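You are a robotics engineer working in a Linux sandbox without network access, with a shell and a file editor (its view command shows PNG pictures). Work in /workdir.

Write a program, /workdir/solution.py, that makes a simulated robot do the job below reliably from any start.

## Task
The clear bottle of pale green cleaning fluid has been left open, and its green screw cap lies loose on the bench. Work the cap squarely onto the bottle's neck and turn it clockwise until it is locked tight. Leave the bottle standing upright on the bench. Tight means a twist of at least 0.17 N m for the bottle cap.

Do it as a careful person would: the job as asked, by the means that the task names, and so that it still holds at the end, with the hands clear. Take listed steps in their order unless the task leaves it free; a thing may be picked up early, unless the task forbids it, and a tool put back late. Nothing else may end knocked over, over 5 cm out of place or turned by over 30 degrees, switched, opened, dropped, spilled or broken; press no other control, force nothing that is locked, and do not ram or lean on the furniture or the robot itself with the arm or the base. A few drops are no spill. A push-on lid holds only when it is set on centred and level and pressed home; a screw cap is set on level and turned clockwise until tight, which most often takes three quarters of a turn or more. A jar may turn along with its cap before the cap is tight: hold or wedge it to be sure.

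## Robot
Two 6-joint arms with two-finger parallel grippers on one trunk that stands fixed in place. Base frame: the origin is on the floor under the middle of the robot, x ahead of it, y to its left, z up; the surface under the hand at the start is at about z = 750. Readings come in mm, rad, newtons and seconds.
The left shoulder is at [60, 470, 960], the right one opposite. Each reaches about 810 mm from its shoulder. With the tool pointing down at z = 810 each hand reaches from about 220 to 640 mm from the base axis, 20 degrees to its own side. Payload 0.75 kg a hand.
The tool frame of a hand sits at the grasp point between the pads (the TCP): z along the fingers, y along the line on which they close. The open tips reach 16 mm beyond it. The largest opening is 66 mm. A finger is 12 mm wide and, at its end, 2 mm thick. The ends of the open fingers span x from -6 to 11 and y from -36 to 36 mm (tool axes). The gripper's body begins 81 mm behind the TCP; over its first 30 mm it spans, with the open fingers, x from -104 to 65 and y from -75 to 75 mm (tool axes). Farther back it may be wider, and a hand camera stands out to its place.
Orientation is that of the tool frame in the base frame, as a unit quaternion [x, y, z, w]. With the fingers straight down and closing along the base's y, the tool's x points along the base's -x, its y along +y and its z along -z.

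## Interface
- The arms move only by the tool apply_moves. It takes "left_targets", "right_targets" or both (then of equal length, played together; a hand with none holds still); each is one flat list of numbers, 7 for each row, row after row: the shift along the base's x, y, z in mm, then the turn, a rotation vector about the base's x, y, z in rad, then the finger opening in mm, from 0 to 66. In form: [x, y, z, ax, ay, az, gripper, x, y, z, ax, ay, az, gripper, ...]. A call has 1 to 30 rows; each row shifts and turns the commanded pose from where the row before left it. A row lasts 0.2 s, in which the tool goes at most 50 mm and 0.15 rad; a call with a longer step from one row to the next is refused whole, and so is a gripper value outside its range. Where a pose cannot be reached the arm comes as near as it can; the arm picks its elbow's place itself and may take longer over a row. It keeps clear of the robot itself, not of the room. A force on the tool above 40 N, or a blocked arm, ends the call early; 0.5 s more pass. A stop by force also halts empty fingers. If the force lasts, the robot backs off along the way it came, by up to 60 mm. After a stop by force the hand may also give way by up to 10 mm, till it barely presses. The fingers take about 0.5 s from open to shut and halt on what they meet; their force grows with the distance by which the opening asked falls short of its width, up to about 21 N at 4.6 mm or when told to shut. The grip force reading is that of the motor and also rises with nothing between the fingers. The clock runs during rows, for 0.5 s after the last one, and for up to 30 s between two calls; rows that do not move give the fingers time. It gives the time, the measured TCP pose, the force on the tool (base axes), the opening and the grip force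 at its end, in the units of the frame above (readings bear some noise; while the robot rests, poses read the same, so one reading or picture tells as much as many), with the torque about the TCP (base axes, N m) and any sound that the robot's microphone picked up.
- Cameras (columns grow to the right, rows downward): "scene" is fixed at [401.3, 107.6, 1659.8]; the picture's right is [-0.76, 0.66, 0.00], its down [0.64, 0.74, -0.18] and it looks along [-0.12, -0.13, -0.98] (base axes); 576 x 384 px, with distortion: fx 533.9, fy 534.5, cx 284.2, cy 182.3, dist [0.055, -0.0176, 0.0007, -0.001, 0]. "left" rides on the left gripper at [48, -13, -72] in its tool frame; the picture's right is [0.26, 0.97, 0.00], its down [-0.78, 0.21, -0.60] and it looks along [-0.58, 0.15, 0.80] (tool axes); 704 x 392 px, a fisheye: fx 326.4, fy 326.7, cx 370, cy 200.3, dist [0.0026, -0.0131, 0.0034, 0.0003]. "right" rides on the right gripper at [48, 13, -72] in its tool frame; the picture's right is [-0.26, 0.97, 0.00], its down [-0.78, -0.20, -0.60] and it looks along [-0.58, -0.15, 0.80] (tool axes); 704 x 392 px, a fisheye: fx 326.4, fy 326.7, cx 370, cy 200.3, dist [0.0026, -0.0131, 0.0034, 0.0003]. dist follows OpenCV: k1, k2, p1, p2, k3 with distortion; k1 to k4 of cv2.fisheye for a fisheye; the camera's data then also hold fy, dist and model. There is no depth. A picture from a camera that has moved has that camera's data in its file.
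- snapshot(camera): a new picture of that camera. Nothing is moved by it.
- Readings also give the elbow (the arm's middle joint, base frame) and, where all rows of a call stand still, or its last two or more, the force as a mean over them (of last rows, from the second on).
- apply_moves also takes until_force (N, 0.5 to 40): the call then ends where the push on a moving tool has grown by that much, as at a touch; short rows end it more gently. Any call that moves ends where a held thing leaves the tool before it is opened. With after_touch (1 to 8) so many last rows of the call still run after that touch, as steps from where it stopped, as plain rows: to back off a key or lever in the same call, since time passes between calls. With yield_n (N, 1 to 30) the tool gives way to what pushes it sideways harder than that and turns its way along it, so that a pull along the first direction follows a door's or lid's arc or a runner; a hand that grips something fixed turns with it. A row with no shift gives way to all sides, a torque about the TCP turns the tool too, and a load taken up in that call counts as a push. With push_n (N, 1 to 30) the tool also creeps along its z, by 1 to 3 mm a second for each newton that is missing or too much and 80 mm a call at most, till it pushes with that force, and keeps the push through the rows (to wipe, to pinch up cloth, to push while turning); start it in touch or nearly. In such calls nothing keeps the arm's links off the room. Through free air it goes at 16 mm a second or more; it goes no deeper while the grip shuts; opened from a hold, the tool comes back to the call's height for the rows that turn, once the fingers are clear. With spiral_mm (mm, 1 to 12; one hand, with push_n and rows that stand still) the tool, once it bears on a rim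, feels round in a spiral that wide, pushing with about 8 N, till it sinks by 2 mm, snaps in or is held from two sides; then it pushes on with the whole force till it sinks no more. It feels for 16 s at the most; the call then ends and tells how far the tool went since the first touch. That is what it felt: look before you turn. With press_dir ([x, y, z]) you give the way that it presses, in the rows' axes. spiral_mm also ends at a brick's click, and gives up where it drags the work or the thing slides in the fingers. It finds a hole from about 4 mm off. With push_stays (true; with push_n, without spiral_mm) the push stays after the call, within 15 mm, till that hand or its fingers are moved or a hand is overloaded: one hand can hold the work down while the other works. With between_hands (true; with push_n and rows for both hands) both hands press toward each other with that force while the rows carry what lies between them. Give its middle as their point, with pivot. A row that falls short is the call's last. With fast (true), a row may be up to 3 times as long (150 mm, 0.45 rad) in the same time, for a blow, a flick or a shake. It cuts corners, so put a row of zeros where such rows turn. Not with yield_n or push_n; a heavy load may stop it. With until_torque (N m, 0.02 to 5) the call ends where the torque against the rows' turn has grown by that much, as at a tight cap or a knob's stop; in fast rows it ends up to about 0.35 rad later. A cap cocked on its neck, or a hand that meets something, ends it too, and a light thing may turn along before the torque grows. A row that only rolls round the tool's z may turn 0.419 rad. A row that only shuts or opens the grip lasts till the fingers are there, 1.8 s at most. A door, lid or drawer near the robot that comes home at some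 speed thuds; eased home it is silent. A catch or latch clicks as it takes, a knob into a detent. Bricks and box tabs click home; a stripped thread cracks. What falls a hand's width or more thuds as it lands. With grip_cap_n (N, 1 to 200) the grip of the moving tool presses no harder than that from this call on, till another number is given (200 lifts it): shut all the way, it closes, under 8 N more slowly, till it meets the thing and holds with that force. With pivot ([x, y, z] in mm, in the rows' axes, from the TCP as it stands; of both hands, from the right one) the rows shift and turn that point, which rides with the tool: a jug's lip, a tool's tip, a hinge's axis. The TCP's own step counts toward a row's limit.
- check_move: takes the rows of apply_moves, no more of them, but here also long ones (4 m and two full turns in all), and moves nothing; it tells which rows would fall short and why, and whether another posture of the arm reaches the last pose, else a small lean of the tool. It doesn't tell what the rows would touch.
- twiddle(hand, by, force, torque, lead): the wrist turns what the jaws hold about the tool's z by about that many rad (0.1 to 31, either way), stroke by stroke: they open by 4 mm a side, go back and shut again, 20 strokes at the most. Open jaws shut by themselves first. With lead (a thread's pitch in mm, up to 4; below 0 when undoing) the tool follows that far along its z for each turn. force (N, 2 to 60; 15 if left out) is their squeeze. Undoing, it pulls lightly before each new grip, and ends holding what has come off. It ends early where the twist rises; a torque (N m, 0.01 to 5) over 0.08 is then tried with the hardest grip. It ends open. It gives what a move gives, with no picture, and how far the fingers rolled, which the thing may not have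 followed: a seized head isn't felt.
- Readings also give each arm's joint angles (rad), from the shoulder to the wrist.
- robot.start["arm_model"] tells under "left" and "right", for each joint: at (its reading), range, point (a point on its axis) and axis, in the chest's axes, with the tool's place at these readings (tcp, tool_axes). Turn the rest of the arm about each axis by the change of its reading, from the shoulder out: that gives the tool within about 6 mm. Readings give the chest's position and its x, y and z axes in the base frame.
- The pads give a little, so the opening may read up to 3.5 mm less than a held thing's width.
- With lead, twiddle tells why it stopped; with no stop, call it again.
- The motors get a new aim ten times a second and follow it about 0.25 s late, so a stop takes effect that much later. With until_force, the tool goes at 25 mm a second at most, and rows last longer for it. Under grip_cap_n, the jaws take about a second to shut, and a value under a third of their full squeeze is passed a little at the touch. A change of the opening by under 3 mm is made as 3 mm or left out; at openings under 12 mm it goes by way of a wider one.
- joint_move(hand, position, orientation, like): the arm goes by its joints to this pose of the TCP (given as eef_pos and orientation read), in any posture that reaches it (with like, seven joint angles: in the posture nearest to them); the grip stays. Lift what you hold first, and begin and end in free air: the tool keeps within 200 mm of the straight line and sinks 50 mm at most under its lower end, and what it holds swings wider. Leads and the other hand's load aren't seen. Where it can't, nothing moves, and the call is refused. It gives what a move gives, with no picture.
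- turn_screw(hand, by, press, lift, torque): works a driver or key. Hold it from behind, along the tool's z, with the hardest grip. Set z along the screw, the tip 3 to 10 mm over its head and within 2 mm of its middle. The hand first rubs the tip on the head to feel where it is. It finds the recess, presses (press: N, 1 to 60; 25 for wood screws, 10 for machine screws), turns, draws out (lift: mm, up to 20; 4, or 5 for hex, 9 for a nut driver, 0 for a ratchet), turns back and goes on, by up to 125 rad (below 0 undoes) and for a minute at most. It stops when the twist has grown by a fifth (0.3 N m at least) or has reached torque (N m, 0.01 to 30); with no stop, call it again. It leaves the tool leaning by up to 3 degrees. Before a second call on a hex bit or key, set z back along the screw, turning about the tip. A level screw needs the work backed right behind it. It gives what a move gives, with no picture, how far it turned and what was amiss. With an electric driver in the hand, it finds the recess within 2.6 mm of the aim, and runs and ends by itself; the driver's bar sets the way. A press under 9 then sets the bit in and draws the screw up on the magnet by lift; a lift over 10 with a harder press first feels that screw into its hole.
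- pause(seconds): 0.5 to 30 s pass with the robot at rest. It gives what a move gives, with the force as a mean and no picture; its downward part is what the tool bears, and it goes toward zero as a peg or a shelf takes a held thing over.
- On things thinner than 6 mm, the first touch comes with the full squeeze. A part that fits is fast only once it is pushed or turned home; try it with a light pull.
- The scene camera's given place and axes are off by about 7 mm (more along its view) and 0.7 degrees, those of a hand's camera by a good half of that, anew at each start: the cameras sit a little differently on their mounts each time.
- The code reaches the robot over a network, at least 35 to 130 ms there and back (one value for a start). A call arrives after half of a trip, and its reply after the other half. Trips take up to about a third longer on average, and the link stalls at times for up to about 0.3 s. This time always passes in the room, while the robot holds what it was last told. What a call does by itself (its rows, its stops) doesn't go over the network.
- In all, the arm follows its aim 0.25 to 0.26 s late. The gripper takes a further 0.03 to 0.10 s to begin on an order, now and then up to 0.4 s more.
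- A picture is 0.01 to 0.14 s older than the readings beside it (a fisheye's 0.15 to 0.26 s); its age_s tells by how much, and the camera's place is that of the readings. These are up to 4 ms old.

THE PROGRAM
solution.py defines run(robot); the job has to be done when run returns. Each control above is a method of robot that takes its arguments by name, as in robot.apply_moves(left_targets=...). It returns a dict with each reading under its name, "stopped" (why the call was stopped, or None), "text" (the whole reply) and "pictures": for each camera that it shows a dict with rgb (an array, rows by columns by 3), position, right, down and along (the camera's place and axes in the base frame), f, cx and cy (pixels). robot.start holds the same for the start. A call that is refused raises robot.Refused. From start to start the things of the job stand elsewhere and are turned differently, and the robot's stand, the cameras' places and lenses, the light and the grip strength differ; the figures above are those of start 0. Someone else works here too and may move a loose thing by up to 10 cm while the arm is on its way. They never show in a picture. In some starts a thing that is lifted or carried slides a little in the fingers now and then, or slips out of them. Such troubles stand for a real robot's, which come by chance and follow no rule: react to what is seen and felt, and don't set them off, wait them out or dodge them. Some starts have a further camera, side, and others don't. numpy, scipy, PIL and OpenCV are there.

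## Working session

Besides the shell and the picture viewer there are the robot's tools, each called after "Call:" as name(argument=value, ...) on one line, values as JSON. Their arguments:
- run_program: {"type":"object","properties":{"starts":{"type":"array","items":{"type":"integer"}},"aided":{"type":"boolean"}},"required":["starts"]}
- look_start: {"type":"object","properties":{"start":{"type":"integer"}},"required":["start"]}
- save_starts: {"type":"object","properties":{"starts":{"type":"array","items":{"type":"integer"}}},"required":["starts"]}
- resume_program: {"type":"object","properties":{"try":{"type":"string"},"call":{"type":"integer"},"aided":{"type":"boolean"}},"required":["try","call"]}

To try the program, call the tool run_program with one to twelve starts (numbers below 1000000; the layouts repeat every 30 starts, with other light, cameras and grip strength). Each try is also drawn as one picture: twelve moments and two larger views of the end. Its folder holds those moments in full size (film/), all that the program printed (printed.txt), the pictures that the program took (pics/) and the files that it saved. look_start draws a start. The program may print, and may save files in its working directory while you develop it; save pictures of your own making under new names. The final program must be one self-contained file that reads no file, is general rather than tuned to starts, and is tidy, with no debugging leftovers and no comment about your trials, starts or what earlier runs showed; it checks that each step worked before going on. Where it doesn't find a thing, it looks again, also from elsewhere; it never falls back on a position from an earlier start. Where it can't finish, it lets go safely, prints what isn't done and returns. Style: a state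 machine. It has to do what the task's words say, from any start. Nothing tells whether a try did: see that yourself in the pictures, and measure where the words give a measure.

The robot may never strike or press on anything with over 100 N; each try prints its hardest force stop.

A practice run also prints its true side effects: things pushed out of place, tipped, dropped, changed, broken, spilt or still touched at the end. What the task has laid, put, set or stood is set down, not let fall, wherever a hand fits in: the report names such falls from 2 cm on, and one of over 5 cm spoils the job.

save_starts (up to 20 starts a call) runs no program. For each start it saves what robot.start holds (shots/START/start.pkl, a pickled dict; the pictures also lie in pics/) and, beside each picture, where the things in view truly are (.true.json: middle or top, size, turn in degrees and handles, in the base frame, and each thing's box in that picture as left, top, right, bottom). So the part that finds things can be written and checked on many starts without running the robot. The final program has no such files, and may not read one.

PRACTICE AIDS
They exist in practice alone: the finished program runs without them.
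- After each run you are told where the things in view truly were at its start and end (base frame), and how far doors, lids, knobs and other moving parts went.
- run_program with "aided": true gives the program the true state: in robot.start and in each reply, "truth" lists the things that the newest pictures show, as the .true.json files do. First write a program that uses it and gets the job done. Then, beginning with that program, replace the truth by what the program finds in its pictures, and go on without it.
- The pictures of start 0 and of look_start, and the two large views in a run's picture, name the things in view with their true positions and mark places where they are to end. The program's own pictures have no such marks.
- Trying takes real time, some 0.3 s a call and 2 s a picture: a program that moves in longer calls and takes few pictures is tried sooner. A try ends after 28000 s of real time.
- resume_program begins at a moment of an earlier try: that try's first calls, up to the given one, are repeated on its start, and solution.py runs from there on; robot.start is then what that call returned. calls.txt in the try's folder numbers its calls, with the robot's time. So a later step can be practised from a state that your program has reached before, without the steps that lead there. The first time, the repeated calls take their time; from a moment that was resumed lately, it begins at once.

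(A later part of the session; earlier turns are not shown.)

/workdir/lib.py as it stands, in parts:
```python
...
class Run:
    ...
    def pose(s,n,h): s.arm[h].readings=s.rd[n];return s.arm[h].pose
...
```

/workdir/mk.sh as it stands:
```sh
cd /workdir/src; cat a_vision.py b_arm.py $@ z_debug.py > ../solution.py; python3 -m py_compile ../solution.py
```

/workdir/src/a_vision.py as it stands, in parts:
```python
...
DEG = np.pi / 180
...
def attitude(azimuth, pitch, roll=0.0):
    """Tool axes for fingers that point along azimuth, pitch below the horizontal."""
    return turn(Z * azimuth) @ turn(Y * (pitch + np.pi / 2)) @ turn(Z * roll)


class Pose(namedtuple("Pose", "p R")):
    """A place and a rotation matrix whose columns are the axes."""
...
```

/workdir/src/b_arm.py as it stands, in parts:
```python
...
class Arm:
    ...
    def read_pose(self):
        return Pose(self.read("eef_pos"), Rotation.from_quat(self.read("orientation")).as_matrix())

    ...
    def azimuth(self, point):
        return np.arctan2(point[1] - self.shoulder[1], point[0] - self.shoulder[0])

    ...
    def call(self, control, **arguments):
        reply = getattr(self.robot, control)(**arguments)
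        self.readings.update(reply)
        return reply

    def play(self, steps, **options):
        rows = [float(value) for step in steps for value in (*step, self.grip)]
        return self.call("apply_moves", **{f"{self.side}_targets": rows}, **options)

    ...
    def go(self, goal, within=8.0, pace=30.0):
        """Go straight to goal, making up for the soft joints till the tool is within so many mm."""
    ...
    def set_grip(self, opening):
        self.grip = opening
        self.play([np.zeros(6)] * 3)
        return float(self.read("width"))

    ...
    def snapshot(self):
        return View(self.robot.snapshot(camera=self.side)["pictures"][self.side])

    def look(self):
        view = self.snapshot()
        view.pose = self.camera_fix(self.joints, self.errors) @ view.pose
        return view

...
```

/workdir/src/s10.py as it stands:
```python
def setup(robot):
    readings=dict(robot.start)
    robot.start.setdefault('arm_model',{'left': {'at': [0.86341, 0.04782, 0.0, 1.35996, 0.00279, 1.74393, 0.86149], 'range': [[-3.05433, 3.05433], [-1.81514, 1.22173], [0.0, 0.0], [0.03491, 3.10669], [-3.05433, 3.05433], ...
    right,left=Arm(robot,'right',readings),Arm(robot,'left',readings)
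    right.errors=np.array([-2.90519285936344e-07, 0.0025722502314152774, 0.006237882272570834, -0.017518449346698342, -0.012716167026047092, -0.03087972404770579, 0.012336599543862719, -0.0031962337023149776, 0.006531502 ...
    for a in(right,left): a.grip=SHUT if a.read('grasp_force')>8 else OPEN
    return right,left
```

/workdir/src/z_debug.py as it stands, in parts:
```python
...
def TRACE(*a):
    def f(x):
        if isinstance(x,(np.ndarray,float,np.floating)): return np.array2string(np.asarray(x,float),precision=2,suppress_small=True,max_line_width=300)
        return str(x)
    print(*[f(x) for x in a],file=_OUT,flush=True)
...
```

```bash
cd /workdir && cat src/b_arm.py src/z_debug.py
```

```text
# -------------------------------------------------------------------- arms

class Trouble(Exception):
    """A step did not work out."""


class Arm:
    """One arm, moved and read in true poses: its readings corrected by a calibration."""

    JOINTS = [0, 1, 3, 4, 5, 6]
    # Likely size of the errors: six joint zeros, then the camera mount's turn and shift.
    SPREAD = np.array([0.5 * DEG] * 3 + [3 * DEG] * 3 + [0.35 * DEG] * 3 + [3.5] * 3)
    # Straight parts of an open finger's outline, in tool axes: from, to, and the way out of the finger.
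    FINGER_EDGES = np.array([[(1, 33, 15.8), (5, 33, 15.8), (0, -0.8, 0.6)],
                             [(8.3, 38, 12), (13.8, 38, -4), (1, 0, 0)]])

    def __init__(self, robot, side, readings):
        self.robot, self.side, self.readings = robot, side, readings
        model = robot.start["arm_model"][side]
        chest = Pose(np.array(readings["chest position"]), np.array(readings["chest axes"]).T)
        self.zero = np.array(model["at"])[self.JOINTS]
        self.limits = np.array(model["range"])[self.JOINTS].T
        self.points = chest.at(model["point"])[self.JOINTS]
        self.axes = unit(np.array(model["axis"])[self.JOINTS]) @ chest.R.T
        self.tool = chest @ Pose(np.array(model["tcp"]), turn(rotvec(np.array(model["tool_axes"]).T)))
        self.shoulder = self.points[1]
        self.errors = np.zeros(12)
        self.grip = OPEN

    def read(self, name):
        return np.array(self.readings[f"{self.side}_{name}"], float)

    @property
    def joints(self):
        return self.read("joint angles")[self.JOINTS]

    @property
    def read_pose(self):
        return Pose(self.read("eef_pos"), Rotation.from_quat(self.read("orientation")).as_matrix())

    @property
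    def pose(self):
        q = self.joints
        return self.forward(q + self.errors[:6])[0] @ self.forward(q)[0].inverse() @ self.read_pose

    def azimuth(self, point):
        return np.arctan2(point[1] - self.shoulder[1], point[0] - self.shoulder[0])

    def forward(self, q):
        """The tool's pose and the Jacobian at joint angles q."""
        chain, axes, points = Pose(np.zeros(3), np.eye(3)), [], []
        for axis, point, R in zip(self.axes, self.points, turn(self.axes * (q - self.zero)[:, None])):
            axes.append(chain.R @ axis)
            points.append(chain.at(point))
            chain = chain @ Pose(point - R @ point, R)
        pose = chain @ self.tool
        return pose, np.hstack([np.cross(axes, pose.p - points), np.array(axes) * 200]).T

    def solve(self, goal):
        """Joint readings that put the tool truly at goal, forearm least rolled; None if out of reach."""
        found = []
        for bend in (1.0, -1.0):
            q = np.array([self.zero[0], 0.3, 1.4, 0.0, bend, 0.0])
            for _ in range(40):
                pose, jacobian = self.forward(q + self.errors[:6])
                miss = np.append(goal.p - pose.p, rotvec(goal.R @ pose.R.T) * 200)
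                if norm(miss) < 0.02:
                    found.append(q)
                    break
                step = np.linalg.solve(jacobian.T @ jacobian + 25 * np.eye(6), jacobian.T @ miss)
                q = np.clip(q + step * min(1, 0.5 / np.abs(step).max()), *self.limits)
        return min(found, key=lambda q: abs(q[3]), default=None)

    def step_to(self, goal):
        """The shift and turn of the readings that take the tool to goal."""
        q = self.solve(goal)
        if q is None:
            raise Trouble(f"the {self.side} hand cannot reach {np.round(goal.p)}")
        aim, now = self.forward(q)[0], self.read_pose
        return np.append(aim.p - now.p, rotvec(aim.R @ now.R.T))

    def call(self, control, **arguments):
        reply = getattr(self.robot, control)(**arguments)
        self.readings.update(reply)
        return reply

    def play(self, steps, **options):
        rows = [float(value) for step in steps for value in (*step, self.grip)]
        return self.call("apply_moves", **{f"{self.side}_targets": rows}, **options)

    def move_by(self, step, pace=30.0, rest=1, **options):
        """Shift and turn at pace mm a row, then stand still for rest rows."""
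        count = int(min(max(norm(step[:3]) / pace, norm(step[3:]) / 0.12) + 1, 30 - rest))
        return self.play([step / count] * count + [np.zeros(6)] * rest, **options)

    def go(self, goal, within=8.0, pace=30.0):
        """Go straight to goal, making up for the soft joints till the tool is within so many mm."""
        for attempt in range(7):
            step = self.step_to(goal)
            if attempt and norm(step[:3]) < within and norm(step[3:]) < within * 0.6 * DEG:
                break
            reply = self.move_by(step, pace)
            if reply["stopped"]:
                raise Trouble(f"the {self.side} hand was stopped: {reply['stopped']}")

    def swing(self, goal):
        """Go to goal by the joints, for large changes of the wrist's posture."""
        q = self.solve(goal)
        aim = self.forward(q)[0]
        self.call("joint_move", hand=self.side, position=aim.p.tolist(),
                  orientation=Rotation.from_matrix(aim.R).as_quat().tolist(), like=np.insert(q, 2, 0).tolist())

    def can_reach(self, goal):
        if self.solve(goal) is None:
            return False
        reply = self.robot.check_move(**{f"{self.side}_targets": [*map(float, self.step_to(goal)), self.grip]})
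        return "fall short" not in reply["text"]

        self.grip = opening
        self.play([np.zeros(6)] * 3)
        return float(self.read("width"))

    def camera_fix(self, q, errors):
        """What takes the hand camera's given pose to its true one."""
        mount = Pose(errors[9:], turn(errors[6:9]))
        return self.forward(q + errors[:6])[0] @ mount @ self.forward(q)[0].inverse()

    def snapshot(self):
        return View(self.robot.snapshot(camera=self.side)["pictures"][self.side])

    def look(self):
        view = self.snapshot()
        view.pose = self.camera_fix(self.joints, self.errors) @ view.pose
        return view

    def calibrate(self, shots):
        """Find the errors from (joints, view) pairs: sight lines to the same detail of the room
        have to meet, and the fingers have to show where they are."""
        first, second, rays_a, rays_b = match_details([view for _, view in shots])
        if len(first) < 150:
            return False
        joints, lens = shots[0]
        mount = self.forward(joints)[0].inverse() @ lens.pose
        starts, ends, ways = np.concatenate([self.FINGER_EDGES, self.FINGER_EDGES * (1, -1, 1)]).swapaxes(0, 1)
        marks = np.linspace(starts, ends, 3)
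        light = np.percentile([view.light for _, view in shots], 80, axis=0)

        def shown_at(x, points):
            errors = x * self.SPREAD
            return lens.project((lens.pose @ (Pose(errors[9:], turn(errors[6:9])) @ mount).inverse()).at(points))

        def ray_misses(x):
            p, R = map(np.array, zip(*(self.camera_fix(q, x * self.SPREAD) @ view.pose for q, view in shots)))
            a, b = np.einsum("nij,nj->ni", R[first], rays_a), np.einsum("nij,nj->ni", R[second], rays_b)
            base = unit(p[second] - p[first])
            across_a, across_b = np.cross(base, a), np.cross(base, b)
            return lens.focal[0] * (across_a * b).sum(1) / np.hypot(norm(across_a), norm(across_b))

        def misses(x, scale, edges, normal):
            rays = ray_misses(x) / scale
            fingers = np.nan_to_num(((shown_at(x, marks) - edges) * normal).sum(2)).ravel()
            return np.concatenate([0.5 * np.sign(rays) * np.sqrt(np.log1p(rays ** 2)), 3 * np.arcsinh(fingers / 3), x])

        x = np.zeros(12)
        normal = unit((shown_at(x, ends) - shown_at(x, starts))[:, ::-1] * [1, -1])
        normal *= np.sign(((shown_at(x, starts + ways) - shown_at(x, starts)) * normal).sum(1))[:, None]
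        for scale, reach in ((6.0, 0), (2.0, 0), (0.7, 20), (0.7, 7)):
            steps = np.linspace(-reach, reach, 41)
            lines = shown_at(x, marks)[:, :, None] + steps[:, None] * normal[:, None]
            offsets = edge_offsets(View.sample(light, lines).reshape(-1, len(steps)), steps, 30)
            edges = shown_at(x, marks) + offsets.reshape(3, -1, 1) * normal
            fit = least_squares(misses, x, args=(scale, edges, normal), max_nfev=30)
            x = fit.x
            if reach: TRACE("fingers", offsets)
        doubt = np.sqrt(np.diag(np.linalg.inv(fit.jac.T @ fit.jac))) * self.SPREAD
        self.errors = x * self.SPREAD
        TRACE("cal", self.side, self.errors[:9] / DEG, self.errors[9:], "doubt", doubt[:6] / DEG, len(first), np.median(np.abs(ray_misses(x))))
        return np.median(np.abs(ray_misses(x))) < 0.8 and doubt[3:6].max() < 0.8 * DEG


def match_details(views):
    """Details seen in two views each: the views' numbers and the sight lines in camera axes."""
    brightest = np.max([view.light for view in views], axis=0)
    room = cv2.erode((brightest > 110).astype(np.uint8), np.ones((13, 13)))
    sift = cv2.SIFT_create(1200, contrastThreshold=0.02, enable_precise_upscale=True)
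    details = {}
    for i, view in enumerate(views):
        points, marks = sift.detectAndCompute(cv2.cvtColor(view.rgb, cv2.COLOR_RGB2GRAY), room)
        if len(points) > 20:
            details[i] = view.bearings([point.pt for point in points]), unit(np.sqrt(marks))
    matches = [(np.zeros(0, int), np.zeros(0, int), np.zeros((0, 3)), np.zeros((0, 3)))]
    for i, j in combinations(details, 2):
        gaps = np.sqrt(np.maximum(2 - 2 * details[i][1] @ details[j][1].T, 0))
        nearest, two = gaps.argmin(1), np.partition(gaps, 1, axis=1)
        clear = (two[:, 0] < 0.8 * two[:, 1]) & (gaps.argmin(0)[nearest] == np.arange(len(gaps)))
        a, b = details[i][0][clear], details[j][0][nearest[clear]]
        if len(a) < 20:
            continue
        _, fits = cv2.findEssentialMat(a[:, :2] / a[:, 2:], b[:, :2] / b[:, 2:], np.eye(3), cv2.RANSAC, 0.999, 0.005)
        if fits is not None and fits.sum() >= 18:
            keep = np.flatnonzero(fits)
            matches.append((np.full(len(keep), i), np.full(len(keep), j), a[keep], b[keep]))
    return [np.concatenate(column) for column in zip(*matches)]


# ---- debugging wrapper (not part of the final program)
import pickle as _pk, traceback as _tb, time as _time
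_OUT=open('out.txt','w');_LOG=[]
def TRACE(*a):
    def f(x):
        if isinstance(x,(np.ndarray,float,np.floating)): return np.array2string(np.asarray(x,float),precision=2,suppress_small=True,max_line_width=300)
        return str(x)
    print(*[f(x) for x in a],file=_OUT,flush=True)
class _Spy:
    def __init__(s,r): s._r=r;s.start=r.start;s.Refused=r.Refused;s.last=dict(r.start);_LOG.append(('start',{},dict(r.start)))
    def __getattr__(s,name):
        def f(**kw):
            try: o=getattr(s._r,name)(**kw)
            except s.Refused as e: TRACE('REFUSED',name,e);raise
            _LOG.append((name,kw,{k:v for k,v in o.items() if k!='pictures' or name=='snapshot'}));n=len(_LOG)-1
            if name=='snapshot':
                TRACE(f'#{n} snap',kw['camera'],*[(t['name'][-6:],t['centre'],t.get('yaw'),t.get('tilt'),*[(k,v) for k,v in t.items() if k not in('name','centre','size','yaw','tilt','foot_top_z','box')]) for t in o.get('truth',[]) if t['name'] in('bottle cap','cleaning fluid bottle')])
            elif name=='check_move': TRACE(f'#{n} check',o['text'][:150])
            else:
                hs=[kw['hand']] if 'hand' in kw else [h for h in('left','right') if h+'_targets' in kw] or ['right']
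                for h in hs:
                    d=''
                    if h+'_targets' in kw:
                        r=np.reshape(kw[h+'_targets'],(-1,7));d='%dr [%s] [%s]'%(len(r),' '.join('%.1f'%v for v in r[:,:3].sum(0)),' '.join('%.1f'%v for v in r[:,3:6].sum(0)/DEG))
                    j=lambda v:'['+' '.join(str(x) for x in v)+']'
                    TRACE(f'#{n}',name[:5],h[0],d,*[f'{k}={v}' for k,v in kw.items() if not isinstance(v,(list,str))],'>',j(o[h+'_eef_pos']),'q7',o[h+'_joint angles'][6],'F',j(o[h+'_wrist_force']),'M',j(o[h+'_moment']),'w',o[h+'_width'],o[h+'_grasp_force'],'t',o['t'],o['stopped'] or '')
                ex=[l for l in o['text'].split('\n') if not l.startswith(('t:','left_','right_','chest','left joints allow','right joints allow'))]
                if ex: TRACE('     ',ex)
            return o
        return f
_run=run
def run(robot):
    try: _run(_Spy(robot))
    except BaseException: TRACE(_tb.format_exc());raise
    finally: _pk.dump(_LOG,open('log.pkl','wb'));TRACE('cpu',_time.process_time())
```

```bash
cd /workdir && cat src/e2.py src/e3.py src/e4.py src/s10.py lib.py view.py
```

```text
TOURS = {
    "right": [((330, -200, 990), 0, 88, 40), ((400, -130, 1000), 20, 60, 80), ((330, -260, 1020), -20, 62, -20),
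              ((420, -220, 985), 15, 75, 10), ((310, -130, 1040), -20, 50, 45), ((390, -150, 985), 0, 85, 75), ((340, -110, 985), 0, 88, 5)],
    "left": [((340, 140, 1000), 0, 88, -55), ((390, 60, 1000), -20, 62, -80), ((300, 170, 1040), 20, 65, -5),
             ((400, 130, 990), 0, 82, -10), ((310, 60, 1030), 15, 48, -40), ((400, 90, 1050), -15, 40, -25)]}
def run(robot):
    readings=dict(robot.start)
    right,left=Arm(robot,'right',readings),Arm(robot,'left',readings)
    for arm in(right,left):
        shots=[]
        for p,az,pitch,roll in TOURS[arm.side]:
            arm.move_by(arm.step_to(Pose(np.array(p,float),attitude(arm.azimuth(p)+az*DEG,pitch*DEG,roll*DEG))),40,rest=3)
            shots.append((arm.joints,arm.snapshot()))
        TRACE(arm.calibrate(shots))
        if arm is right:
            p=np.array([330,-230,980.]);right.go(Pose(p,attitude(right.azimuth(p),90*DEG,40*DEG)),30)
    scene=View(robot.start['pictures']['scene'])
    cap=find_cap(scene,BENCH_Z);ring=find_ring(scene)
    az=left.azimuth(ring);out=np.array([np.cos(az),np.sin(az),0])
    left.go(Pose(ring+Z*90-out*50,attitude(az,70*DEG)))
    ring=find_ring(left.look(),ring,40)
    R=attitude(right.azimuth(cap.centre),90*DEG,right.azimuth(cap.centre)+30*DEG)
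    right.go(Pose(at_height(cap.centre,860)+[-30,-50,0],R))
    for z in(830,792):
        cap=find_cap(right.look(),BENCH_Z)
        right.go(Pose(at_height(cap.centre-R[:,0]*1.5,z),R),2)
    cap=find_cap(right.look(),BENCH_Z)
    right.go(Pose(cap.centre-R[:,0]*1.5+Z*17,R),1.5,5)
    right.go(Pose(cap.centre-R[:,0]*1.5+Z*11,R),1,5)
    right.look()
    right.set_grip(SHUT);right.look()
    right.go(right.pose.shifted(Z*20),8,10)
    p=np.array([370,-220,800.]);right.go(Pose(p,R));right.look()
    az=left.azimuth(ring);out=np.array([np.cos(az),np.sin(az),0]);R=attitude(az,17*DEG)
    left.swing(Pose(at_height(ring,1000)-out*75,R))
    left.go(Pose(at_height(ring,828)-out*65,R),2)
    TRACE(left.pose.p)
    r2=find_ring(left.look(),ring,10)
    robot.snapshot(camera='scene')
    import pickle;pickle.dump((right.errors,left.errors,ring,r2),open('state.pkl','wb'))
    TRACE(repr((right.errors.tolist(),left.errors.tolist(),ring.tolist())))
def run(robot):
    TRACE(list(robot.start))
    right,left=setup(robot)
    ring=find_ring(left.look(),np.array([434,100,907.]),10)
    az=left.azimuth(ring);out=np.array([np.cos(az),np.sin(az),0]);R=attitude(az,17*DEG)
    for back in(35,20,8,2):
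        left.go(Pose(at_height(ring,828)-out*back,R),2,5);TRACE((left.pose.p-ring)@turn(Z*az));left.look()
    left.set_grip(SHUT);find_ring(left.look(),ring,10)
    p=left.pose
    left.go(p.shifted(Z*14),4,5);left.look()
    W=np.array([375,-70,p.p[2]+14]);
    for s in(.33,.66,1):
        P=(1-s)*(p.p+Z*14)+s*W
        left.go(Pose(P,turn(Z*(left.azimuth(P)-az))@p.R),8,15);TRACE(left.pose.p);left.look()
    G=Pose(W-Z*15,turn(Z*(left.azimuth(P)-az))@p.R)
    left.go(G,2,4);TRACE(left.pose.p)
    ring=find_ring(left.look(),(left.pose@p.inverse()).at(ring),10)
    R=attitude(right.azimuth(ring),90*DEG,-20*DEG)
    right.go(Pose(at_height(right.pose.p,985),R))
    right.go(Pose(at_height(ring,985),R),3)
    ring=find_ring(right.look(),ring,20)
    right.go(Pose(at_height(ring,960),R),2,10)
    ring=find_ring(right.look(),ring,10)
    left.look();robot.snapshot(camera='side')
def run(robot):
    right,left=setup(robot)
    ring=at_height(left.pose.p,908)
    R=attitude(right.azimuth(ring),90*DEG,-20*DEG)
    right.go(Pose(at_height(right.pose.p,985),R))
    right.go(Pose(at_height(ring,995),R),3)
    ring=find_ring(right.look(),ring,20)
    for z in(970,955,945):
        right.go(Pose(at_height(ring-R[:,0]*1.5,z),R),2,10)
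        TRACE(right.pose.p)
        find_ring(right.look(),ring,6)
    left.look();robot.snapshot(camera='side')

def setup(robot):
    readings=dict(robot.start)
    robot.start.setdefault('arm_model',{'left': {'at': [0.86341, 0.04782, 0.0, 1.35996, 0.00279, 1.74393, 0.86149], 'range': [[-3.05433, 3.05433], [-1.81514, 1.22173], [0.0, 0.0], [0.03491, 3.10669], [-3.05433, 3.05433], [-1.8326, 2.19911], [-3.05433, 3.05433]], 'point': [[60.0, 470.0, -48.1], [60.0, 470.0, 0.0], [60.0, 470.0, 0.0], [108.0, 413.9, 296.8], [236.2, 263.9, 329.3], [300.3, 188.9, 345.5], [299.4, 189.5, 240.8]], 'axis': [[0.0, 0.0, -1.0], [0.7601, 0.6498, 0.0], [0.0, 0.0, 0.0], [0.7601, 0.6498, 0.0], [-0.6412, 0.75, -0.1624], [0.7604, 0.6494, -0.0027], [0.0086, -0.0059, 0.9999]], 'slides': [False, False, False, False, False, False, False], 'tcp': [298.7, 190.1, 145.8], 'tool_axes': [[-1.0, 0.0016, 0.0078], [0.0016, 1.0, 0.0059], [-0.0078, 0.0059, -1.0]]}, 'right': {'at': [0.89117, 0.21939, 0.0, 1.37096, 0.00227, 1.56347, 0.88785], 'range': [[-3.05433, 3.05433], [-1.81514, 1.22173], [0.0, 0.0], [0.03491, 3.10669], [-3.05433, 3.05433], [-1.8326, 2.19911], [-3.05433, 3.05433]], 'point': [[60.0, -470.0, -48.0], [60.0, -470.0, 0.0], [60.0, -470.0, 0.0], [137.6, -374.0, 279.9], [263.2, -218.5, 275.9], [326.1, -140.7, 274.0], [325.1, -141.6, 169.3]], 'axis': [[0.0, 0.0, 1.0], [-0.7778, 0.6285, 0.0], [0.0, 0.0, 0.0], [-0.7778, 0.6285, 0.0], [0.6284, 0.7776, -0.0196], [-0.7778, 0.6286, 0.0023], [-0.0095, -0.0081, -0.9999]], 'slides': [False, False, False, False, False, False, False], 'tcp': [324.3, -142.3, 74.3], 'tool_axes': [[-1.0, -0.0024, 0.0087], [-0.0025, 1.0, -0.0081], [-0.0087, -0.0081, -0.9999]]}})
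    right,left=Arm(robot,'right',readings),Arm(robot,'left',readings)
    right.errors=np.array([-2.90519285936344e-07, 0.0025722502314152774, 0.006237882272570834, -0.017518449346698342, -0.012716167026047092, -0.03087972404770579, 0.012336599543862719, -0.0031962337023149776, 0.0065315029875823525, -5.701079711867532, -1.479853226546406, 6.067944069128865]);left.errors=np.array([-5.642701617216038e-07, 0.009465967949119051, 0.0033259831865652323, -0.010471318009090931, 0.005507918968594076, -0.013446045377888736, 0.0034315474458504907, -0.0023484842107277153, -0.0033349538612359327, -4.088624128618935, 0.4358669375438718, 0.7543527076551491])
    for a in(right,left): a.grip=SHUT if a.read('grasp_force')>8 else OPEN
    return right,left
import pickle,sys,time,os
LAST=[];VERB=[0]
def TRACE(*a):
    LAST.append(a)
    if VERB[0]: print(*[np.round(x,2) if not isinstance(x,str) else x for x in a])
exec(open('/workdir/src/a_vision.py').read()+open('/workdir/src/b_arm.py').read())
np.set_printoptions(suppress=True,linewidth=250,precision=2)
class Run:
    def __init__(s,run,ncal={'right':7,'left':6},errors=None):
        s.L=L=pickle.load(open(f'/workdir/runs/{run}/log.pkl','rb'));s.start=L[0][2];s.rd=[];r={}
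        for l in L: r={**r,**l[2]};s.rd.append(r)
        s.arm={h:Arm(s,h,dict(s.start)) for h in('right','left')}
        f=f'/workdir/runs/{errors or run}/err.pkl'
        if os.path.exists(f): E=pickle.load(open(f,'rb'))
        else:
            for h,a in s.arm.items(): a.calibrate([(s.q(n,h),View(L[n][2]['pictures'][h])) for n in s.snaps(h)[:ncal[h]]])
            E={h:a.errors for h,a in s.arm.items()};pickle.dump(E,open(f,'wb'))
        for h in E: s.arm[h].errors=E[h]
    def snaps(s,h): return [i for i,l in enumerate(s.L) if l[0]=='snapshot' and l[1]['camera']==h]
    def q(s,n,h): return np.array(s.rd[n][h+'_joint angles'])[Arm.JOINTS]
    def pose(s,n,h): s.arm[h].readings=s.rd[n];return s.arm[h].pose
    def view(s,n):
        h=s.L[n][1]['camera'];v=View(s.L[n][2]['pictures'][h])
        if h in s.arm: v.pose=s.arm[h].camera_fix(s.q(n,h),s.arm[h].errors)@v.pose
        return v
    def truth(s,n,name):
        for t in s.rd[n].get('truth',[]):
            if name in t['name']: return t
import sys,pickle,numpy as np,cv2
# view.py run n1,n2,... [x0,y0,x1,y1,scale] [cols]
L=pickle.load(open(sys.argv[1]+'/log.pkl','rb'))
S=[i for i,l in enumerate(L) if l[0]=='snapshot'];print(S)
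ims=[]
crop=[float(x) for x in sys.argv[3].split(',')] if len(sys.argv)>3 else [0,0,704,392,1]
cols=int(sys.argv[4]) if len(sys.argv)>4 else 2
for n in map(int,sys.argv[2].split(',')):
    if n<0: n=S[n]
    for c,p in L[n][2]['pictures'].items():
        im=p['rgb'][:,:,::-1].copy();c2=np.zeros((392,704,3),np.uint8);h,w=im.shape[:2]
        if h>392: im=cv2.resize(im,(int(w*392/h),392));h,w=im.shape[:2]
        c2[:h,:w]=im;x0,y0,x1,y1=map(int,crop[:4]);c2=cv2.resize(c2[y0:y1,x0:x1],None,fx=crop[4],fy=crop[4],interpolation=cv2.INTER_CUBIC)
        cv2.putText(c2,str(n),(5,20),0,.7,(0,0,255),2);ims.append(c2)
while len(ims)%cols: ims.append(ims[0]*0)
cv2.imwrite('pics/v.png',np.vstack([np.hstack(ims[i:i+cols]) for i in range(0,len(ims),cols)]))
```

```bash
cd /workdir && cat runs/007_start10/out.txt | cut -c1-260; tail -25 runs/007_start10/calls.txt
```

```text
#1 apply r 16r [-1.6 -0.2 179.3] [-0.1 -1.0 102.3] > [369.9 -217.2 980.9] q7 -0.55 F [-0.3 -1.2 -8.7] M [0.25 -0.18 -0.07] w 32.4 32.9 t 100.2 
#2 apply r 6r [1.8 146.6 17.3] [0.6 -3.3 0.6] > [371.5 -71.4 1011.2] q7 -0.32 F [-14.8 -21.1 -9.2] M [0.34 -0.14 0.05] w 32.4 32.8 t 102. 
#3 apply r 2r [0.2 0.8 -13.0] [-1.2 1.6 -0.4] > [372.2 -69.5 997.7] q7 -0.32 F [-9.2 -11.9 -2.4] M [-0.11 -0.05 0.01] w 32.4 32.8 t 103. 
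#4 snap right ('bottle', [379.0, -74.0, 839.0], -128.0, 1) ('le cap', [372.0, -71.0, 989.0], 12.0, 0)
ring [381.45 -74.41 910.47] 0.48 0.44
#5 apply r 4r [6.2 -2.3 -24.5] [0.2 0.1 -0.1] > [379.9 -70.7 978.2] q7 -0.33 F [2.7 4.6 6.6] M [-0.32 0.13 -0.01] w 32.4 32.7 t 104.7 
#6 apply r 2r [-1.5 -1.1 -5.0] [-0.1 0.4 0.2] > [378.6 -71.7 970.5] q7 -0.34 F [3.2 4.8 5.2] M [-0.21 -0.02 -0.06] w 32.4 33. t 105.7 
#7 apply r 2r [-0.2 -0.1 2.7] [-0.0 0.0 -0.2] > [377.3 -73.1 970.4] q7 -0.33 F [-12.7 -15.4 -4.8] M [0.16 -0.32 0.05] w 32.4 33.3 t 106.7 
#8 apply r 2r [1.1 1.3 2.8] [0.4 -0.4 -0.0] > [378.7 -71.7 972.4] q7 -0.33 F [-6.3 -7.0 -0.6] M [-0.19 0.28 0.02] w 32.4 32.5 t 107.8 
[382.17 -72.94 969.16]
#9 snap right ('bottle', [379.0, -74.0, 839.0], -128.0, 1) ('le cap', [378.0, -73.0, 964.0], 12.0, 1)
ring [382.35 -73.62 908.26] 0.41 0.39
#10 apply r 3r [-0.2 0.0 -14.2] [-0.1 -0.3 -0.1] > [379.9 -70.3 962.5] q7 -0.33 F [4.1 5.6 6.5] M [-0.18 0.31 0.01] w 32.4 32.7 t 109.1 
#11 apply r 2r [-1.4 -1.4 -4.3] [-0.6 0.2 0.0] > [379.0 -72.5 958.0] q7 -0.33 F [5.9 5.3 5.8] M [-0.21 0.31 0.06] w 32.4 32.8 t 110.2 
[382.43 -73.84 954.79]
#12 snap right ('bottle', [379.0, -74.0, 839.0], -128.0, 1) ('le cap', [379.0, -74.0, 949.0], 12.0, 0)
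ring [382.72 -73.18 901.82] 0.38 0.36
#13 apply r 2r [-0.4 0.9 -9.8] [0.1 0.1 -0.1] > [377.5 -71.7 950.5] q7 -0.32 F [3.8 3.6 6.3] M [-0.19 0.3 0.07] w 32.4 32.5 t 111.3 
#14 apply r 2r [1.1 0.1 -2.3] [-0.0 0.2 0.4] > [377.5 -71.2 947.5] q7 -0.33 F [-2.7 -2.4 3.7] M [-0.29 0.09 0.0] w 32.4 32.8 t 112.4 
[380.86 -72.58 944.3 ]
#15 snap right ('bottle', [379.0, -74.0, 839.0], -128.0, 1) ('le cap', [377.0, -73.0, 939.0], 12.0, 0)
ring [382.95 -74.41 901.47] 0.17 0.
#16 snap left ('bottle', [379.0, -74.0, 839.0], -128.0, 1) ('le cap', [377.0, -73.0, 939.0], 12.0, 0)
#17 snap side ('bottle', [379.0, -74.0, 839.0], -128.0, 1) ('le cap', [377.0, -73.0, 939.0], 12.0, 0)
cpu 1.09
76 88.8 s snapshot
77 90.6 s apply_moves
78 90.7 s snapshot
79 92.6 s apply_moves
80 92.7 s snapshot
81 94.3 s apply_moves
82 95.3 s apply_moves
83 96.3 s apply_moves
84 100.2 s apply_moves
85 102.0 s apply_moves
86 103.0 s apply_moves
87 103.1 s snapshot
88 104.7 s apply_moves
89 105.7 s apply_moves
90 106.7 s apply_moves
91 107.8 s apply_moves
92 107.8 s snapshot
93 109.1 s apply_moves
94 110.2 s apply_moves
95 110.3 s snapshot
96 111.3 s apply_moves
97 112.4 s apply_moves
98 112.5 s snapshot
99 112.6 s snapshot
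100 112.8 s snapshot
```

```bash
cd /workdir && cat > src/e5.py <<'E'
def run(robot):
    right,left=setup(robot)
    def T(): TRACE('   true',right.pose.p,right.pose.R[:,2]/DEG,[t for t in right.readings.get('truth',[]) if 'bottle' in t['name']])
    right.play([np.zeros(6)]*10,push_n=5);right.look();T()
    right.play([np.zeros(6)]*10,push_n=8,spiral_mm=3);right.look();T()
    robot.snapshot(camera='side')
    for i in range(5):
        z=right.read_pose.R[:,2]
        right.play([np.r_[0,0,0,z*0.2]]*3,push_n=5,until_torque=0.3);right.look();T()
    robot.snapshot(camera='side')
E
sh mk.sh s10.py e5.py
```

```text
(no output)
```

Call:
resume_program(try="007_start10", call=97, aided=true)

```text
start 10: the program ran to its end; ended at 129 s after 16 calls; force stops 0; side effects: fluid bottle is still touched; fluid bottle/cap is still touched; picture: runs/008_start10/film.png
truly, at the start (base frame, mm): cleaning fluid bottle middle [435.0, 100.0, 839.0], turned -113.0 degrees; bottle cap middle [420.0, -100.0, 758.0], turned -90.0 degrees; fan rotor middle [547.0, 360.0, 1156.0], turned to -0.2 degrees (shut 0.0, open 360.0); tilting fan head middle [547.0, 389.0, 1157.0], turned to -0.0 degrees (shut 0.0, open 30.0); speaker module middle [642.0, -127.0, 789.0], turned -88.0 degrees; opened phone middle [692.0, -106.0, 789.0], turned -88.0 degrees; table fan middle [551.0, 424.0, 935.0], turned -90.0 degrees
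truly, at the end (base frame, mm): cleaning fluid bottle middle [383.0, -72.0, 840.0], turned -127.0 degrees; bottle cap middle [384.0, -69.0, 929.0], turned -158.0 degrees; speaker module middle [642.0, -127.0, 789.0], turned -88.0 degrees; opened phone middle [692.0, -106.0, 789.0], turned -88.0 degrees; logic board middle [702.0, -114.0, 788.0], turned -88.0 degrees; speaker module middle [649.0, 156.0, 800.0], turned -85.0 degrees; speaker module middle [662.0, 151.0, 793.0], turned -81.0 degrees; curved tweezers middle [719.0, -239.0, 787.0], turned -5.0 degrees; tweezer arm middle [709.0, -236.0, 792.0], turned to 3.2 degrees (shut 0.0, open 3.0); rear camera middle [753.0, -124.0, 789.0], turned -88.0 degrees; repair mat middle [750.0, -100.0, 786.0], turned -88.0 degrees; lap desk middle [767.0, -72.0, 766.0], turned -90.0 degrees; connector plate middle [775.0, -42.0, 786.0], turned -87.0 degrees; logic board middle [707.0, 173.0, 799.0], turned -85.0 degrees; opened phone middle [697.0, 180.0, 800.0], turned -85.0 degrees; left folding leg middle [768.0, 43.0, 760.0], turned to 0.1 degrees (shut 0.0, open 102.0)
truly, parts that move: fan rotor turns from 0 (shut) to 360 (open) degrees: -0.2 at the start, -0.2 to -0.2 on the way, -0.2 at the end; tilting fan head turns from 0 (shut) to 30 (open) degrees: -0 at the start, -0 to -0 on the way, -0 at the end; tweezer arm turns from 0 (shut) to 3 (open) degrees: 3.2 at the start, 3.2 to 3.2 on the way, 3.2 at the end; right folding leg turns from 0 (shut) to 102 (open) degrees: 0.1 at the start, 0.1 to 0.1 on the way, 0.1 at the end; left folding leg turns from 0 (shut) to 102 (open) degrees: 0.1 at the start, 0.1 to 0.1 on the way, 0.1 at the end
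```

```bash
cd /workdir && cat runs/008_start10/out.txt | cut -c1-520; python3 view.py runs/008_start10 2,5,-2,-1
```

```text
#1 apply r 10r [0.0 0.0 0.0] [0.0 0.0 0.0] push_n=5 > [379.1 -70.0 944.4] q7 -0.33 F [2.5 3.6 10.9] M [-0.31 0.17 0.01] w 32.4 32.6 t 115. 
#2 snap right ('bottle', [379.0, -74.0, 839.0], -128.0, 1) ('le cap', [379.0, -71.0, 936.0], 12.0, 2)
   true [382.45 -71.38 941.22] [  0.32   0.39 -57.29] [{'name': 'cleaning fluid bottle', 'centre': [379.0, -74.0, 839.0], 'size': [64.0, 64.0, 178.0], 'yaw': -128.0, 'tilt': 1, 'foot_top_z': [750.0, 929.0]}, {'name': 'bottle cap', 'centre': [379.0, -71.0, 936.0], 'size': [34.0, 34.0, 16.0], 'yaw': 12.0, 'tilt': 2, 'foot_top_z': [927.0, 945.0]}]
#3 apply r 10r [0.0 0.0 0.0] [0.0 0.0 0.0] push_n=8 spiral_mm=3 > [380.9 -70.0 937.2] q7 -0.33 F [-4.4 -7.0 -2.5] M [0.31 -0.09 -0.02] w 32.4 33. t 121.5 stopped in row 10 (right hand): it sank and bears again, or is held from two sides; the commanded pose is now the measured one
      ['the right tool went since the first touch: [2.1, 0.3, -7.0]', 'stopped in row 10 (right hand): it sank and bears again, or is held from two sides; the commanded pose is now the measured one']
#4 snap right ('bottle', [381.0, -74.0, 839.0], -128.0, 1) ('le cap', [381.0, -71.0, 929.0], 13.0, 11)
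   true [384.21 -71.42 934.05] [  0.8    0.31 -57.29] [{'name': 'cleaning fluid bottle', 'centre': [381.0, -74.0, 839.0], 'size': [64.0, 64.0, 178.0], 'yaw': -128.0, 'tilt': 1, 'foot_top_z': [750.0, 929.0]}, {'name': 'bottle cap', 'centre': [381.0, -71.0, 929.0], 'size': [34.0, 34.0, 16.0], 'yaw': 13.0, 'tilt': 11, 'foot_top_z': [917.0, 941.0]}]
#5 snap side ('bottle', [381.0, -74.0, 839.0], -128.0, 1) ('le cap', [381.0, -71.0, 929.0], 13.0, 11)
#6 apply r 3r [0.0 0.0 0.0] [-0.1 0.5 -34.4] push_n=5 until_torque=0.3 > [384.2 -70.0 936.8] q7 0.27 F [12.8 14.4 13.0] M [-0.1 0.23 0.09] w 32.4 32.9 t 122.9 
#7 snap right ('bottle', [381.0, -73.0, 840.0], -128.0, 2) ('le cap', [383.0, -70.0, 928.0], -21.0, 9)
   true [387.48 -71.39 933.7 ] [  1.72   0.42 -57.27] [{'name': 'cleaning fluid bottle', 'centre': [381.0, -73.0, 840.0], 'size': [64.0, 64.0, 178.0], 'yaw': -128.0, 'tilt': 2, 'foot_top_z': [750.0, 930.0]}, {'name': 'bottle cap', 'centre': [383.0, -70.0, 928.0], 'size': [34.0, 34.0, 16.0], 'yaw': -21.0, 'tilt': 9, 'foot_top_z': [917.0, 940.0]}]
#8 apply r 3r [0.0 0.0 0.0] [0.5 0.5 -34.4] push_n=5 until_torque=0.3 > [384.5 -71.3 936.9] q7 0.88 F [-1.7 -6.0 3.7] M [0.31 -0.2 0.02] w 32.4 32.9 t 124.3 
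#9 snap right ('bottle', [382.0, -73.0, 840.0], -128.0, 2) ('le cap', [383.0, -70.0, 928.0], -56.0, 8)
   true [387.77 -72.7  933.82] [  2.05   0.03 -57.26] [{'name': 'cleaning fluid bottle', 'centre': [382.0, -73.0, 840.0], 'size': [64.0, 64.0, 178.0], 'yaw': -128.0, 'tilt': 2, 'foot_top_z': [750.0, 930.0]}, {'name': 'bottle cap', 'centre': [383.0, -70.0, 928.0], 'size': [34.0, 34.0, 16.0], 'yaw': -56.0, 'tilt': 8, 'foot_top_z': [917.0, 939.0]}]
#10 apply r 3r [0.0 0.0 0.0] [0.7 0.3 -34.4] push_n=5 until_torque=0.3 > [385.7 -71.9 936.7] q7 1.47 F [9.7 8.8 19.0] M [-0.57 0.29 0.08] w 32.4 32.7 t 125.6 
#11 snap right ('bottle', [382.0, -72.0, 840.0], -127.0, 2) ('le cap', [384.0, -70.0, 928.0], -90.0, 6)
   true [388.95 -73.29 933.67] [  2.79  -0.16 -57.23] [{'name': 'cleaning fluid bottle', 'centre': [382.0, -72.0, 840.0], 'size': [64.0, 64.0, 178.0], 'yaw': -127.0, 'tilt': 2, 'foot_top_z': [750.0, 930.0]}, {'name': 'bottle cap', 'centre': [384.0, -70.0, 928.0], 'size': [34.0, 34.0, 16.0], 'yaw': -89.0, 'tilt': 6, 'foot_top_z': [918.0, 939.0]}]
#12 apply r 3r [0.0 0.0 0.0] [1.1 0.2 -34.4] push_n=5 until_torque=0.3 > [384.6 -73.0 936.6] q7 2.08 F [-0.6 -2.7 10.0] M [-0.12 0.1 0.06] w 32.4 32.1 t 127. 
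#13 snap right ('bottle', [382.0, -72.0, 840.0], -127.0, 2) ('le cap', [384.0, -70.0, 929.0], -124.0, 6)
   true [387.89 -74.37 933.57] [  2.57  -0.44 -57.24] [{'name': 'cleaning fluid bottle', 'centre': [382.0, -72.0, 840.0], 'size': [64.0, 64.0, 178.0], 'yaw': -127.0, 'tilt': 2, 'foot_top_z': [750.0, 930.0]}, {'name': 'bottle cap', 'centre': [384.0, -70.0, 929.0], 'size': [34.0, 34.0, 16.0], 'yaw': -124.0, 'tilt': 6, 'foot_top_z': [918.0, 939.0]}]
#14 apply r 3r [0.0 0.0 0.0] [1.0 -0.0 -34.4] push_n=5 until_torque=0.3 > [383.1 -72.7 936.7] q7 2.68 F [5.0 3.4 12.5] M [-0.32 0.42 0.08] w 32.4 32.2 t 128.3 
#15 snap right ('bottle', [383.0, -72.0, 840.0], -127.0, 2) ('le cap', [384.0, -69.0, 929.0], -158.0, 6)
   true [386.39 -74.08 933.68] [  2.76  -0.71 -57.22] [{'name': 'cleaning fluid bottle', 'centre': [383.0, -72.0, 840.0], 'size': [64.0, 64.0, 178.0], 'yaw': -127.0, 'tilt': 2, 'foot_top_z': [750.0, 930.0]}, {'name': 'bottle cap', 'centre': [384.0, -69.0, 929.0], 'size': [34.0, 34.0, 16.0], 'yaw': -158.0, 'tilt': 6, 'foot_top_z': [918.0, 939.0]}]
#16 snap side ('bottle', [383.0, -72.0, 840.0], -127.0, 2) ('le cap', [384.0, -69.0, 929.0], -158.0, 6)
cpu 0.89
[2, 4, 5, 7, 9, 11, 13, 15, 16]
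```

View /workdir/pics/v.png

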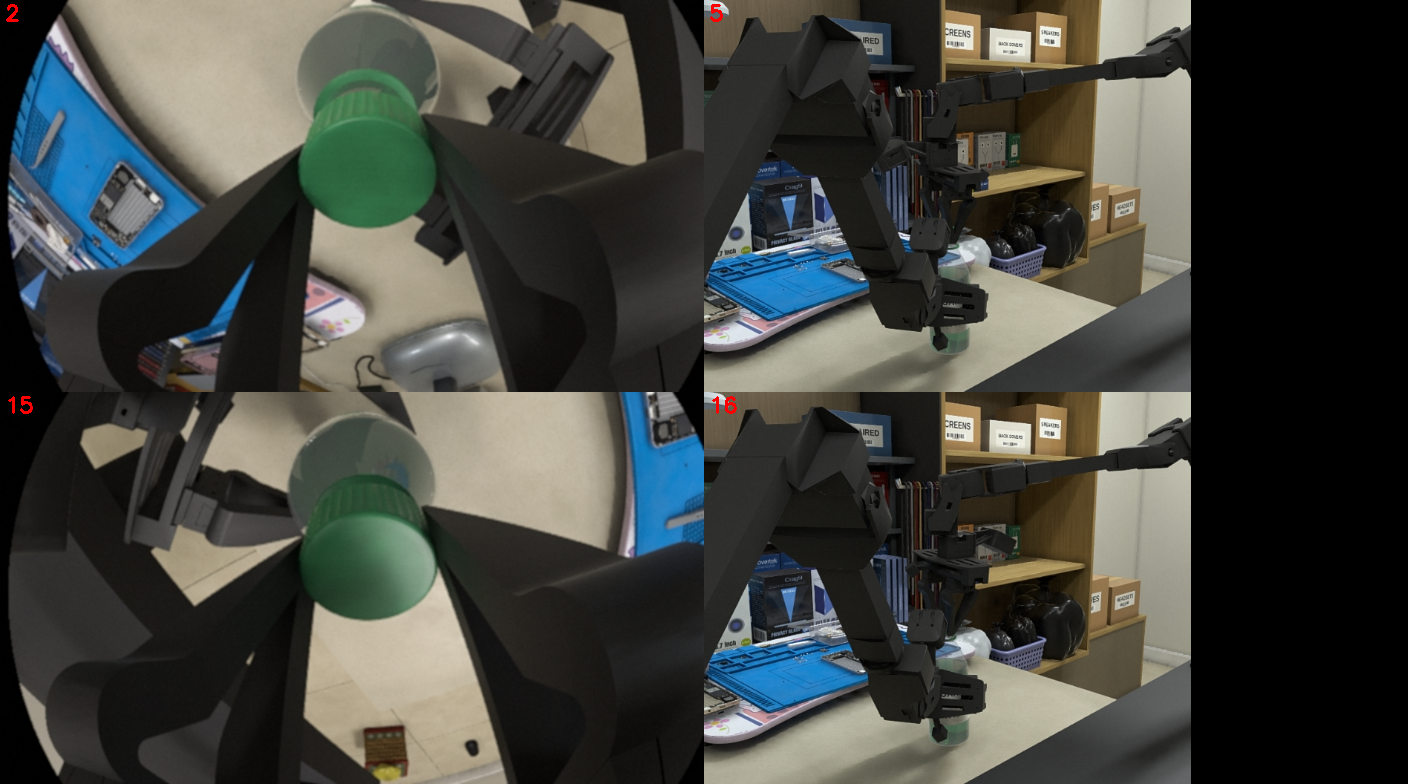

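```bash
cd /workdir && cat > src/e5.py <<'E'
def run(robot):
    right,left=setup(robot)
    def T(): TRACE('   true',right.pose.p,right.pose.R[:,2]/DEG,[t['foot_top_z'] for t in robot.snapshot(camera='right').get('truth',[]) if 'bottle' in t['name']])
    right.set_grip(44);T()
    R=attitude(right.azimuth(right.pose.p),90*DEG,-20*DEG)
    right.go(Pose(np.array([383.5,-74,933.])-R[:,0]*1.5,R),1,3);T()
    for i in range(5):
        r=right.call('twiddle',hand='right',by=2.0,force=15,torque=0.25,lead=3.0);T()
    robot.snapshot(camera='side')
E
sh mk.sh s10.py e5.py
```

```text
(no output)
```

Call:
resume_program(try="008_start10", call=101, aided=true)

```text
start 10: the program ran to its end; ended at 308 s after 21 calls; force stops 0; side effects: fluid bottle is still touched; fluid bottle/cap is still touched; picture: runs/009_start10/film.png
truly, at the start (base frame, mm): cleaning fluid bottle middle [435.0, 100.0, 839.0], turned -113.0 degrees; bottle cap middle [420.0, -100.0, 758.0], turned -90.0 degrees; fan rotor middle [547.0, 360.0, 1156.0], turned to -0.2 degrees (shut 0.0, open 360.0); tilting fan head middle [547.0, 389.0, 1157.0], turned to -0.0 degrees (shut 0.0, open 30.0); speaker module middle [642.0, -127.0, 789.0], turned -88.0 degrees; opened phone middle [692.0, -106.0, 789.0], turned -88.0 degrees; table fan middle [551.0, 424.0, 935.0], turned -90.0 degrees
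truly, at the end (base frame, mm): cleaning fluid bottle middle [379.0, -74.0, 839.0], turned -128.0 degrees; bottle cap middle [379.0, -74.0, 924.0], turned 132.0 degrees; speaker module middle [642.0, -127.0, 789.0], turned -88.0 degrees; opened phone middle [692.0, -106.0, 789.0], turned -88.0 degrees; logic board middle [702.0, -114.0, 788.0], turned -88.0 degrees; speaker module middle [649.0, 156.0, 800.0], turned -85.0 degrees; speaker module middle [662.0, 151.0, 793.0], turned -81.0 degrees; curved tweezers middle [719.0, -239.0, 787.0], turned -5.0 degrees; tweezer arm middle [709.0, -236.0, 792.0], turned to 3.2 degrees (shut 0.0, open 3.0); rear camera middle [753.0, -124.0, 789.0], turned -88.0 degrees; repair mat middle [750.0, -100.0, 786.0], turned -88.0 degrees; lap desk middle [767.0, -72.0, 766.0], turned -90.0 degrees; connector plate middle [775.0, -42.0, 786.0], turned -87.0 degrees; logic board middle [707.0, 173.0, 799.0], turned -85.0 degrees; opened phone middle [697.0, 180.0, 800.0], turned -85.0 degrees; left folding leg middle [768.0, 43.0, 760.0], turned to 0.1 degrees (shut 0.0, open 102.0)
truly, parts that move: fan rotor turns from 0 (shut) to 360 (open) degrees: -0.2 at the start, -0.2 to -0.2 on the way, -0.2 at the end; tilting fan head turns from 0 (shut) to 30 (open) degrees: -0 at the start, -0 to -0 on the way, -0 at the end; tweezer arm turns from 0 (shut) to 3 (open) degrees: 3.2 at the start, 3.2 to 3.2 on the way, 3.2 at the end; right folding leg turns from 0 (shut) to 102 (open) degrees: 0.1 at the start, 0.1 to 0.1 on the way, 0.1 at the end; left folding leg turns from 0 (shut) to 102 (open) degrees: 0.1 at the start, 0.1 to 0.1 on the way, 0.1 at the end
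```

```bash
cd /workdir && cat runs/009_start10/out.txt | cut -c1-420
```

```text
#1 apply r 3r [0.0 0.0 0.0] [0.0 0.0 0.0] > [381.0 -70.3 937.4] q7 -0.33 F [-5.7 -7.7 -2.6] M [0.18 -0.25 0.01] w 44.3 0. t 123.4 
#2 snap right ('bottle', [381.0, -74.0, 839.0], -128.0, 1) ('le cap', [381.0, -72.0, 927.0], 13.0, 1)
   true [384.31 -71.71 934.25] [  0.93   0.13 -57.29] [[750.0, 929.0], [918.0, 935.0]]
#3 apply r 2r [-0.3 -0.8 -1.2] [-0.1 0.9 -0.7] > [379.6 -70.4 937.9] q7 -0.32 F [-3.1 -4.5 -0.4] M [0.02 -0.11 0.05] w 44.3 0. t 124.6 
#4 apply r 2r [1.1 -0.7 -1.7] [-0.1 0.4 -0.4] > [380.1 -71.9 937.9] q7 -0.32 F [-14.4 -15.4 -4.7] M [0.17 -0.28 0.03] w 44.3 0.2 t 125.6 
#5 apply r 2r [0.6 0.8 -1.7] [-0.1 -0.1 0.3] > [380.3 -71.7 937.5] q7 -0.32 F [-14.1 -16.7 -3.2] M [-0.13 0.03 0.0] w 44.3 0. t 126.6 
#6 apply r 2r [0.4 0.6 -1.3] [-0.1 -0.1 0.3] > [380.5 -71.6 937.6] q7 -0.32 F [-12.7 -15.3 -2.1] M [-0.07 -0.02 -0.02] w 44.3 0. t 127.6 
#7 apply r 2r [0.2 0.5 -1.4] [-0.3 -0.0 0.3] > [381.8 -70.7 935.7] q7 -0.32 F [-9.9 -12.1 -1.9] M [0.02 0.11 -0.08] w 44.3 0.1 t 128.6 
#8 apply r 2r [-1.1 -0.4 0.5] [0.0 -0.1 0.0] > [381.9 -70.6 935.7] q7 -0.32 F [-4.6 -7.2 -0.5] M [0.07 0.12 -0.03] w 44.3 0. t 129.6 
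#9 apply r 2r [-1.2 -0.5 0.5] [0.0 -0.1 -0.0] > [381.8 -70.6 935.6] q7 -0.32 F [-0.2 -1.5 2.6] M [-0.04 0.18 -0.03] w 44.3 0.1 t 130.7 
#10 snap right ('bottle', [380.0, -73.0, 839.0], -128.0, 1) ('le cap', [381.0, -72.0, 927.0], 13.0, 1)
   true [385.1  -72.06 932.38] [ -0.08  -0.02 -57.3 ] [[750.0, 929.0], [918.0, 935.0]]
#11 twidd r  by=2.0 force=15 torque=0.25 lead=3.0 > [381.0 -74.4 932.8] q7 1.67 F [7.5 9.5 3.3] M [-0.28 0.1 0.03] w 50.8 0.1 t 138.6 
      ['fingers rolled: 2.007', 'strokes: 2']
#12 snap right ('bottle', [380.0, -74.0, 839.0], -128.0, 1) ('le cap', [380.0, -72.0, 926.0], -101.0, 1)
   true [384.26 -75.89 929.6 ] [ -0.26  -0.59 -57.29] [[750.0, 929.0], [917.0, 934.0]]
#13 twidd r  by=2.0 force=15 torque=0.25 lead=3.0 > [379.3 -73.1 929.4] q7 2.71 F [7.7 7.9 3.9] M [-0.26 0.39 0.05] w 32.8 12.7 t 170. the arm has no room for the strokes
      ['fingers rolled: 1.955', 'strokes: 4', 'stopped: the arm has no room for the strokes']
#14 snap right ('bottle', [380.0, -74.0, 839.0], -128.0, 1) ('le cap', [380.0, -73.0, 924.0], 148.0, 1)
   true [382.55 -74.59 926.21] [ -0.07  -0.5  -57.29] [[750.0, 929.0], [916.0, 932.0]]
#15 twidd r  by=2.0 force=15 torque=0.25 lead=3.0 > [380.2 -72.7 905.2] q7 3.05 F [-3.5 -3.3 1.3] M [0.12 -0.41 0.09] w 47.9 12.6 t 225.8 the arm has no room for the strokes
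      ['fingers rolled: 0.349', 'strokes: 3', 'stopped: the arm has no room for the strokes']
#16 snap right ('bottle', [379.0, -74.0, 839.0], -128.0, 0) ('le cap', [379.0, -74.0, 924.0], 132.0, 0)
   true [383.27 -74.39 901.91] [ -1.93   0.   -57.26] [[750.0, 928.0], [916.0, 932.0]]
#17 twidd r  by=2.0 force=15 torque=0.25 lead=3.0 > [380.4 -75.6 932.6] q7 3.06 F [-12.1 -14.7 -6.2] M [0.19 -0.28 -0.02] w 65.9 0.2 t 261.1 the force on the tool changed by as much as was asked; the commanded pose is now the measured one
      ['stopped: the force on the tool changed by as much as was asked; the commanded pose is now the measured one', 'fingers rolled: 0.017', 'strokes: 1']
#18 snap right ('bottle', [379.0, -74.0, 839.0], -128.0, 0) ('le cap', [379.0, -74.0, 924.0], 132.0, 0)
   true [383.69 -77.12 929.21] [ -3.85  -1.5  -57.15] [[750.0, 928.0], [916.0, 932.0]]
#19 twidd r  by=2.0 force=15 torque=0.25 lead=3.0 > [380.5 -74.3 924.4] q7 3.05 F [1.5 1.7 4.7] M [-0.09 -0.05 -0.02] w 33.1 13.4 t 307.8 the grip shut on nothing
      ['fingers rolled: 0.017', 'strokes: 1', 'stopped: the grip shut on nothing']
#20 snap right ('bottle', [379.0, -74.0, 839.0], -128.0, 0) ('le cap', [379.0, -74.0, 924.0], 132.0, 0)
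   true [383.69 -75.9  920.96] [ -4.32  -0.31 -57.13] [[750.0, 928.0], [916.0, 932.0]]
#21 snap side ('bottle', [379.0, -74.0, 839.0], -128.0, 0) ('le cap', [379.0, -74.0, 924.0], 132.0, 0)
cpu 1.15
```

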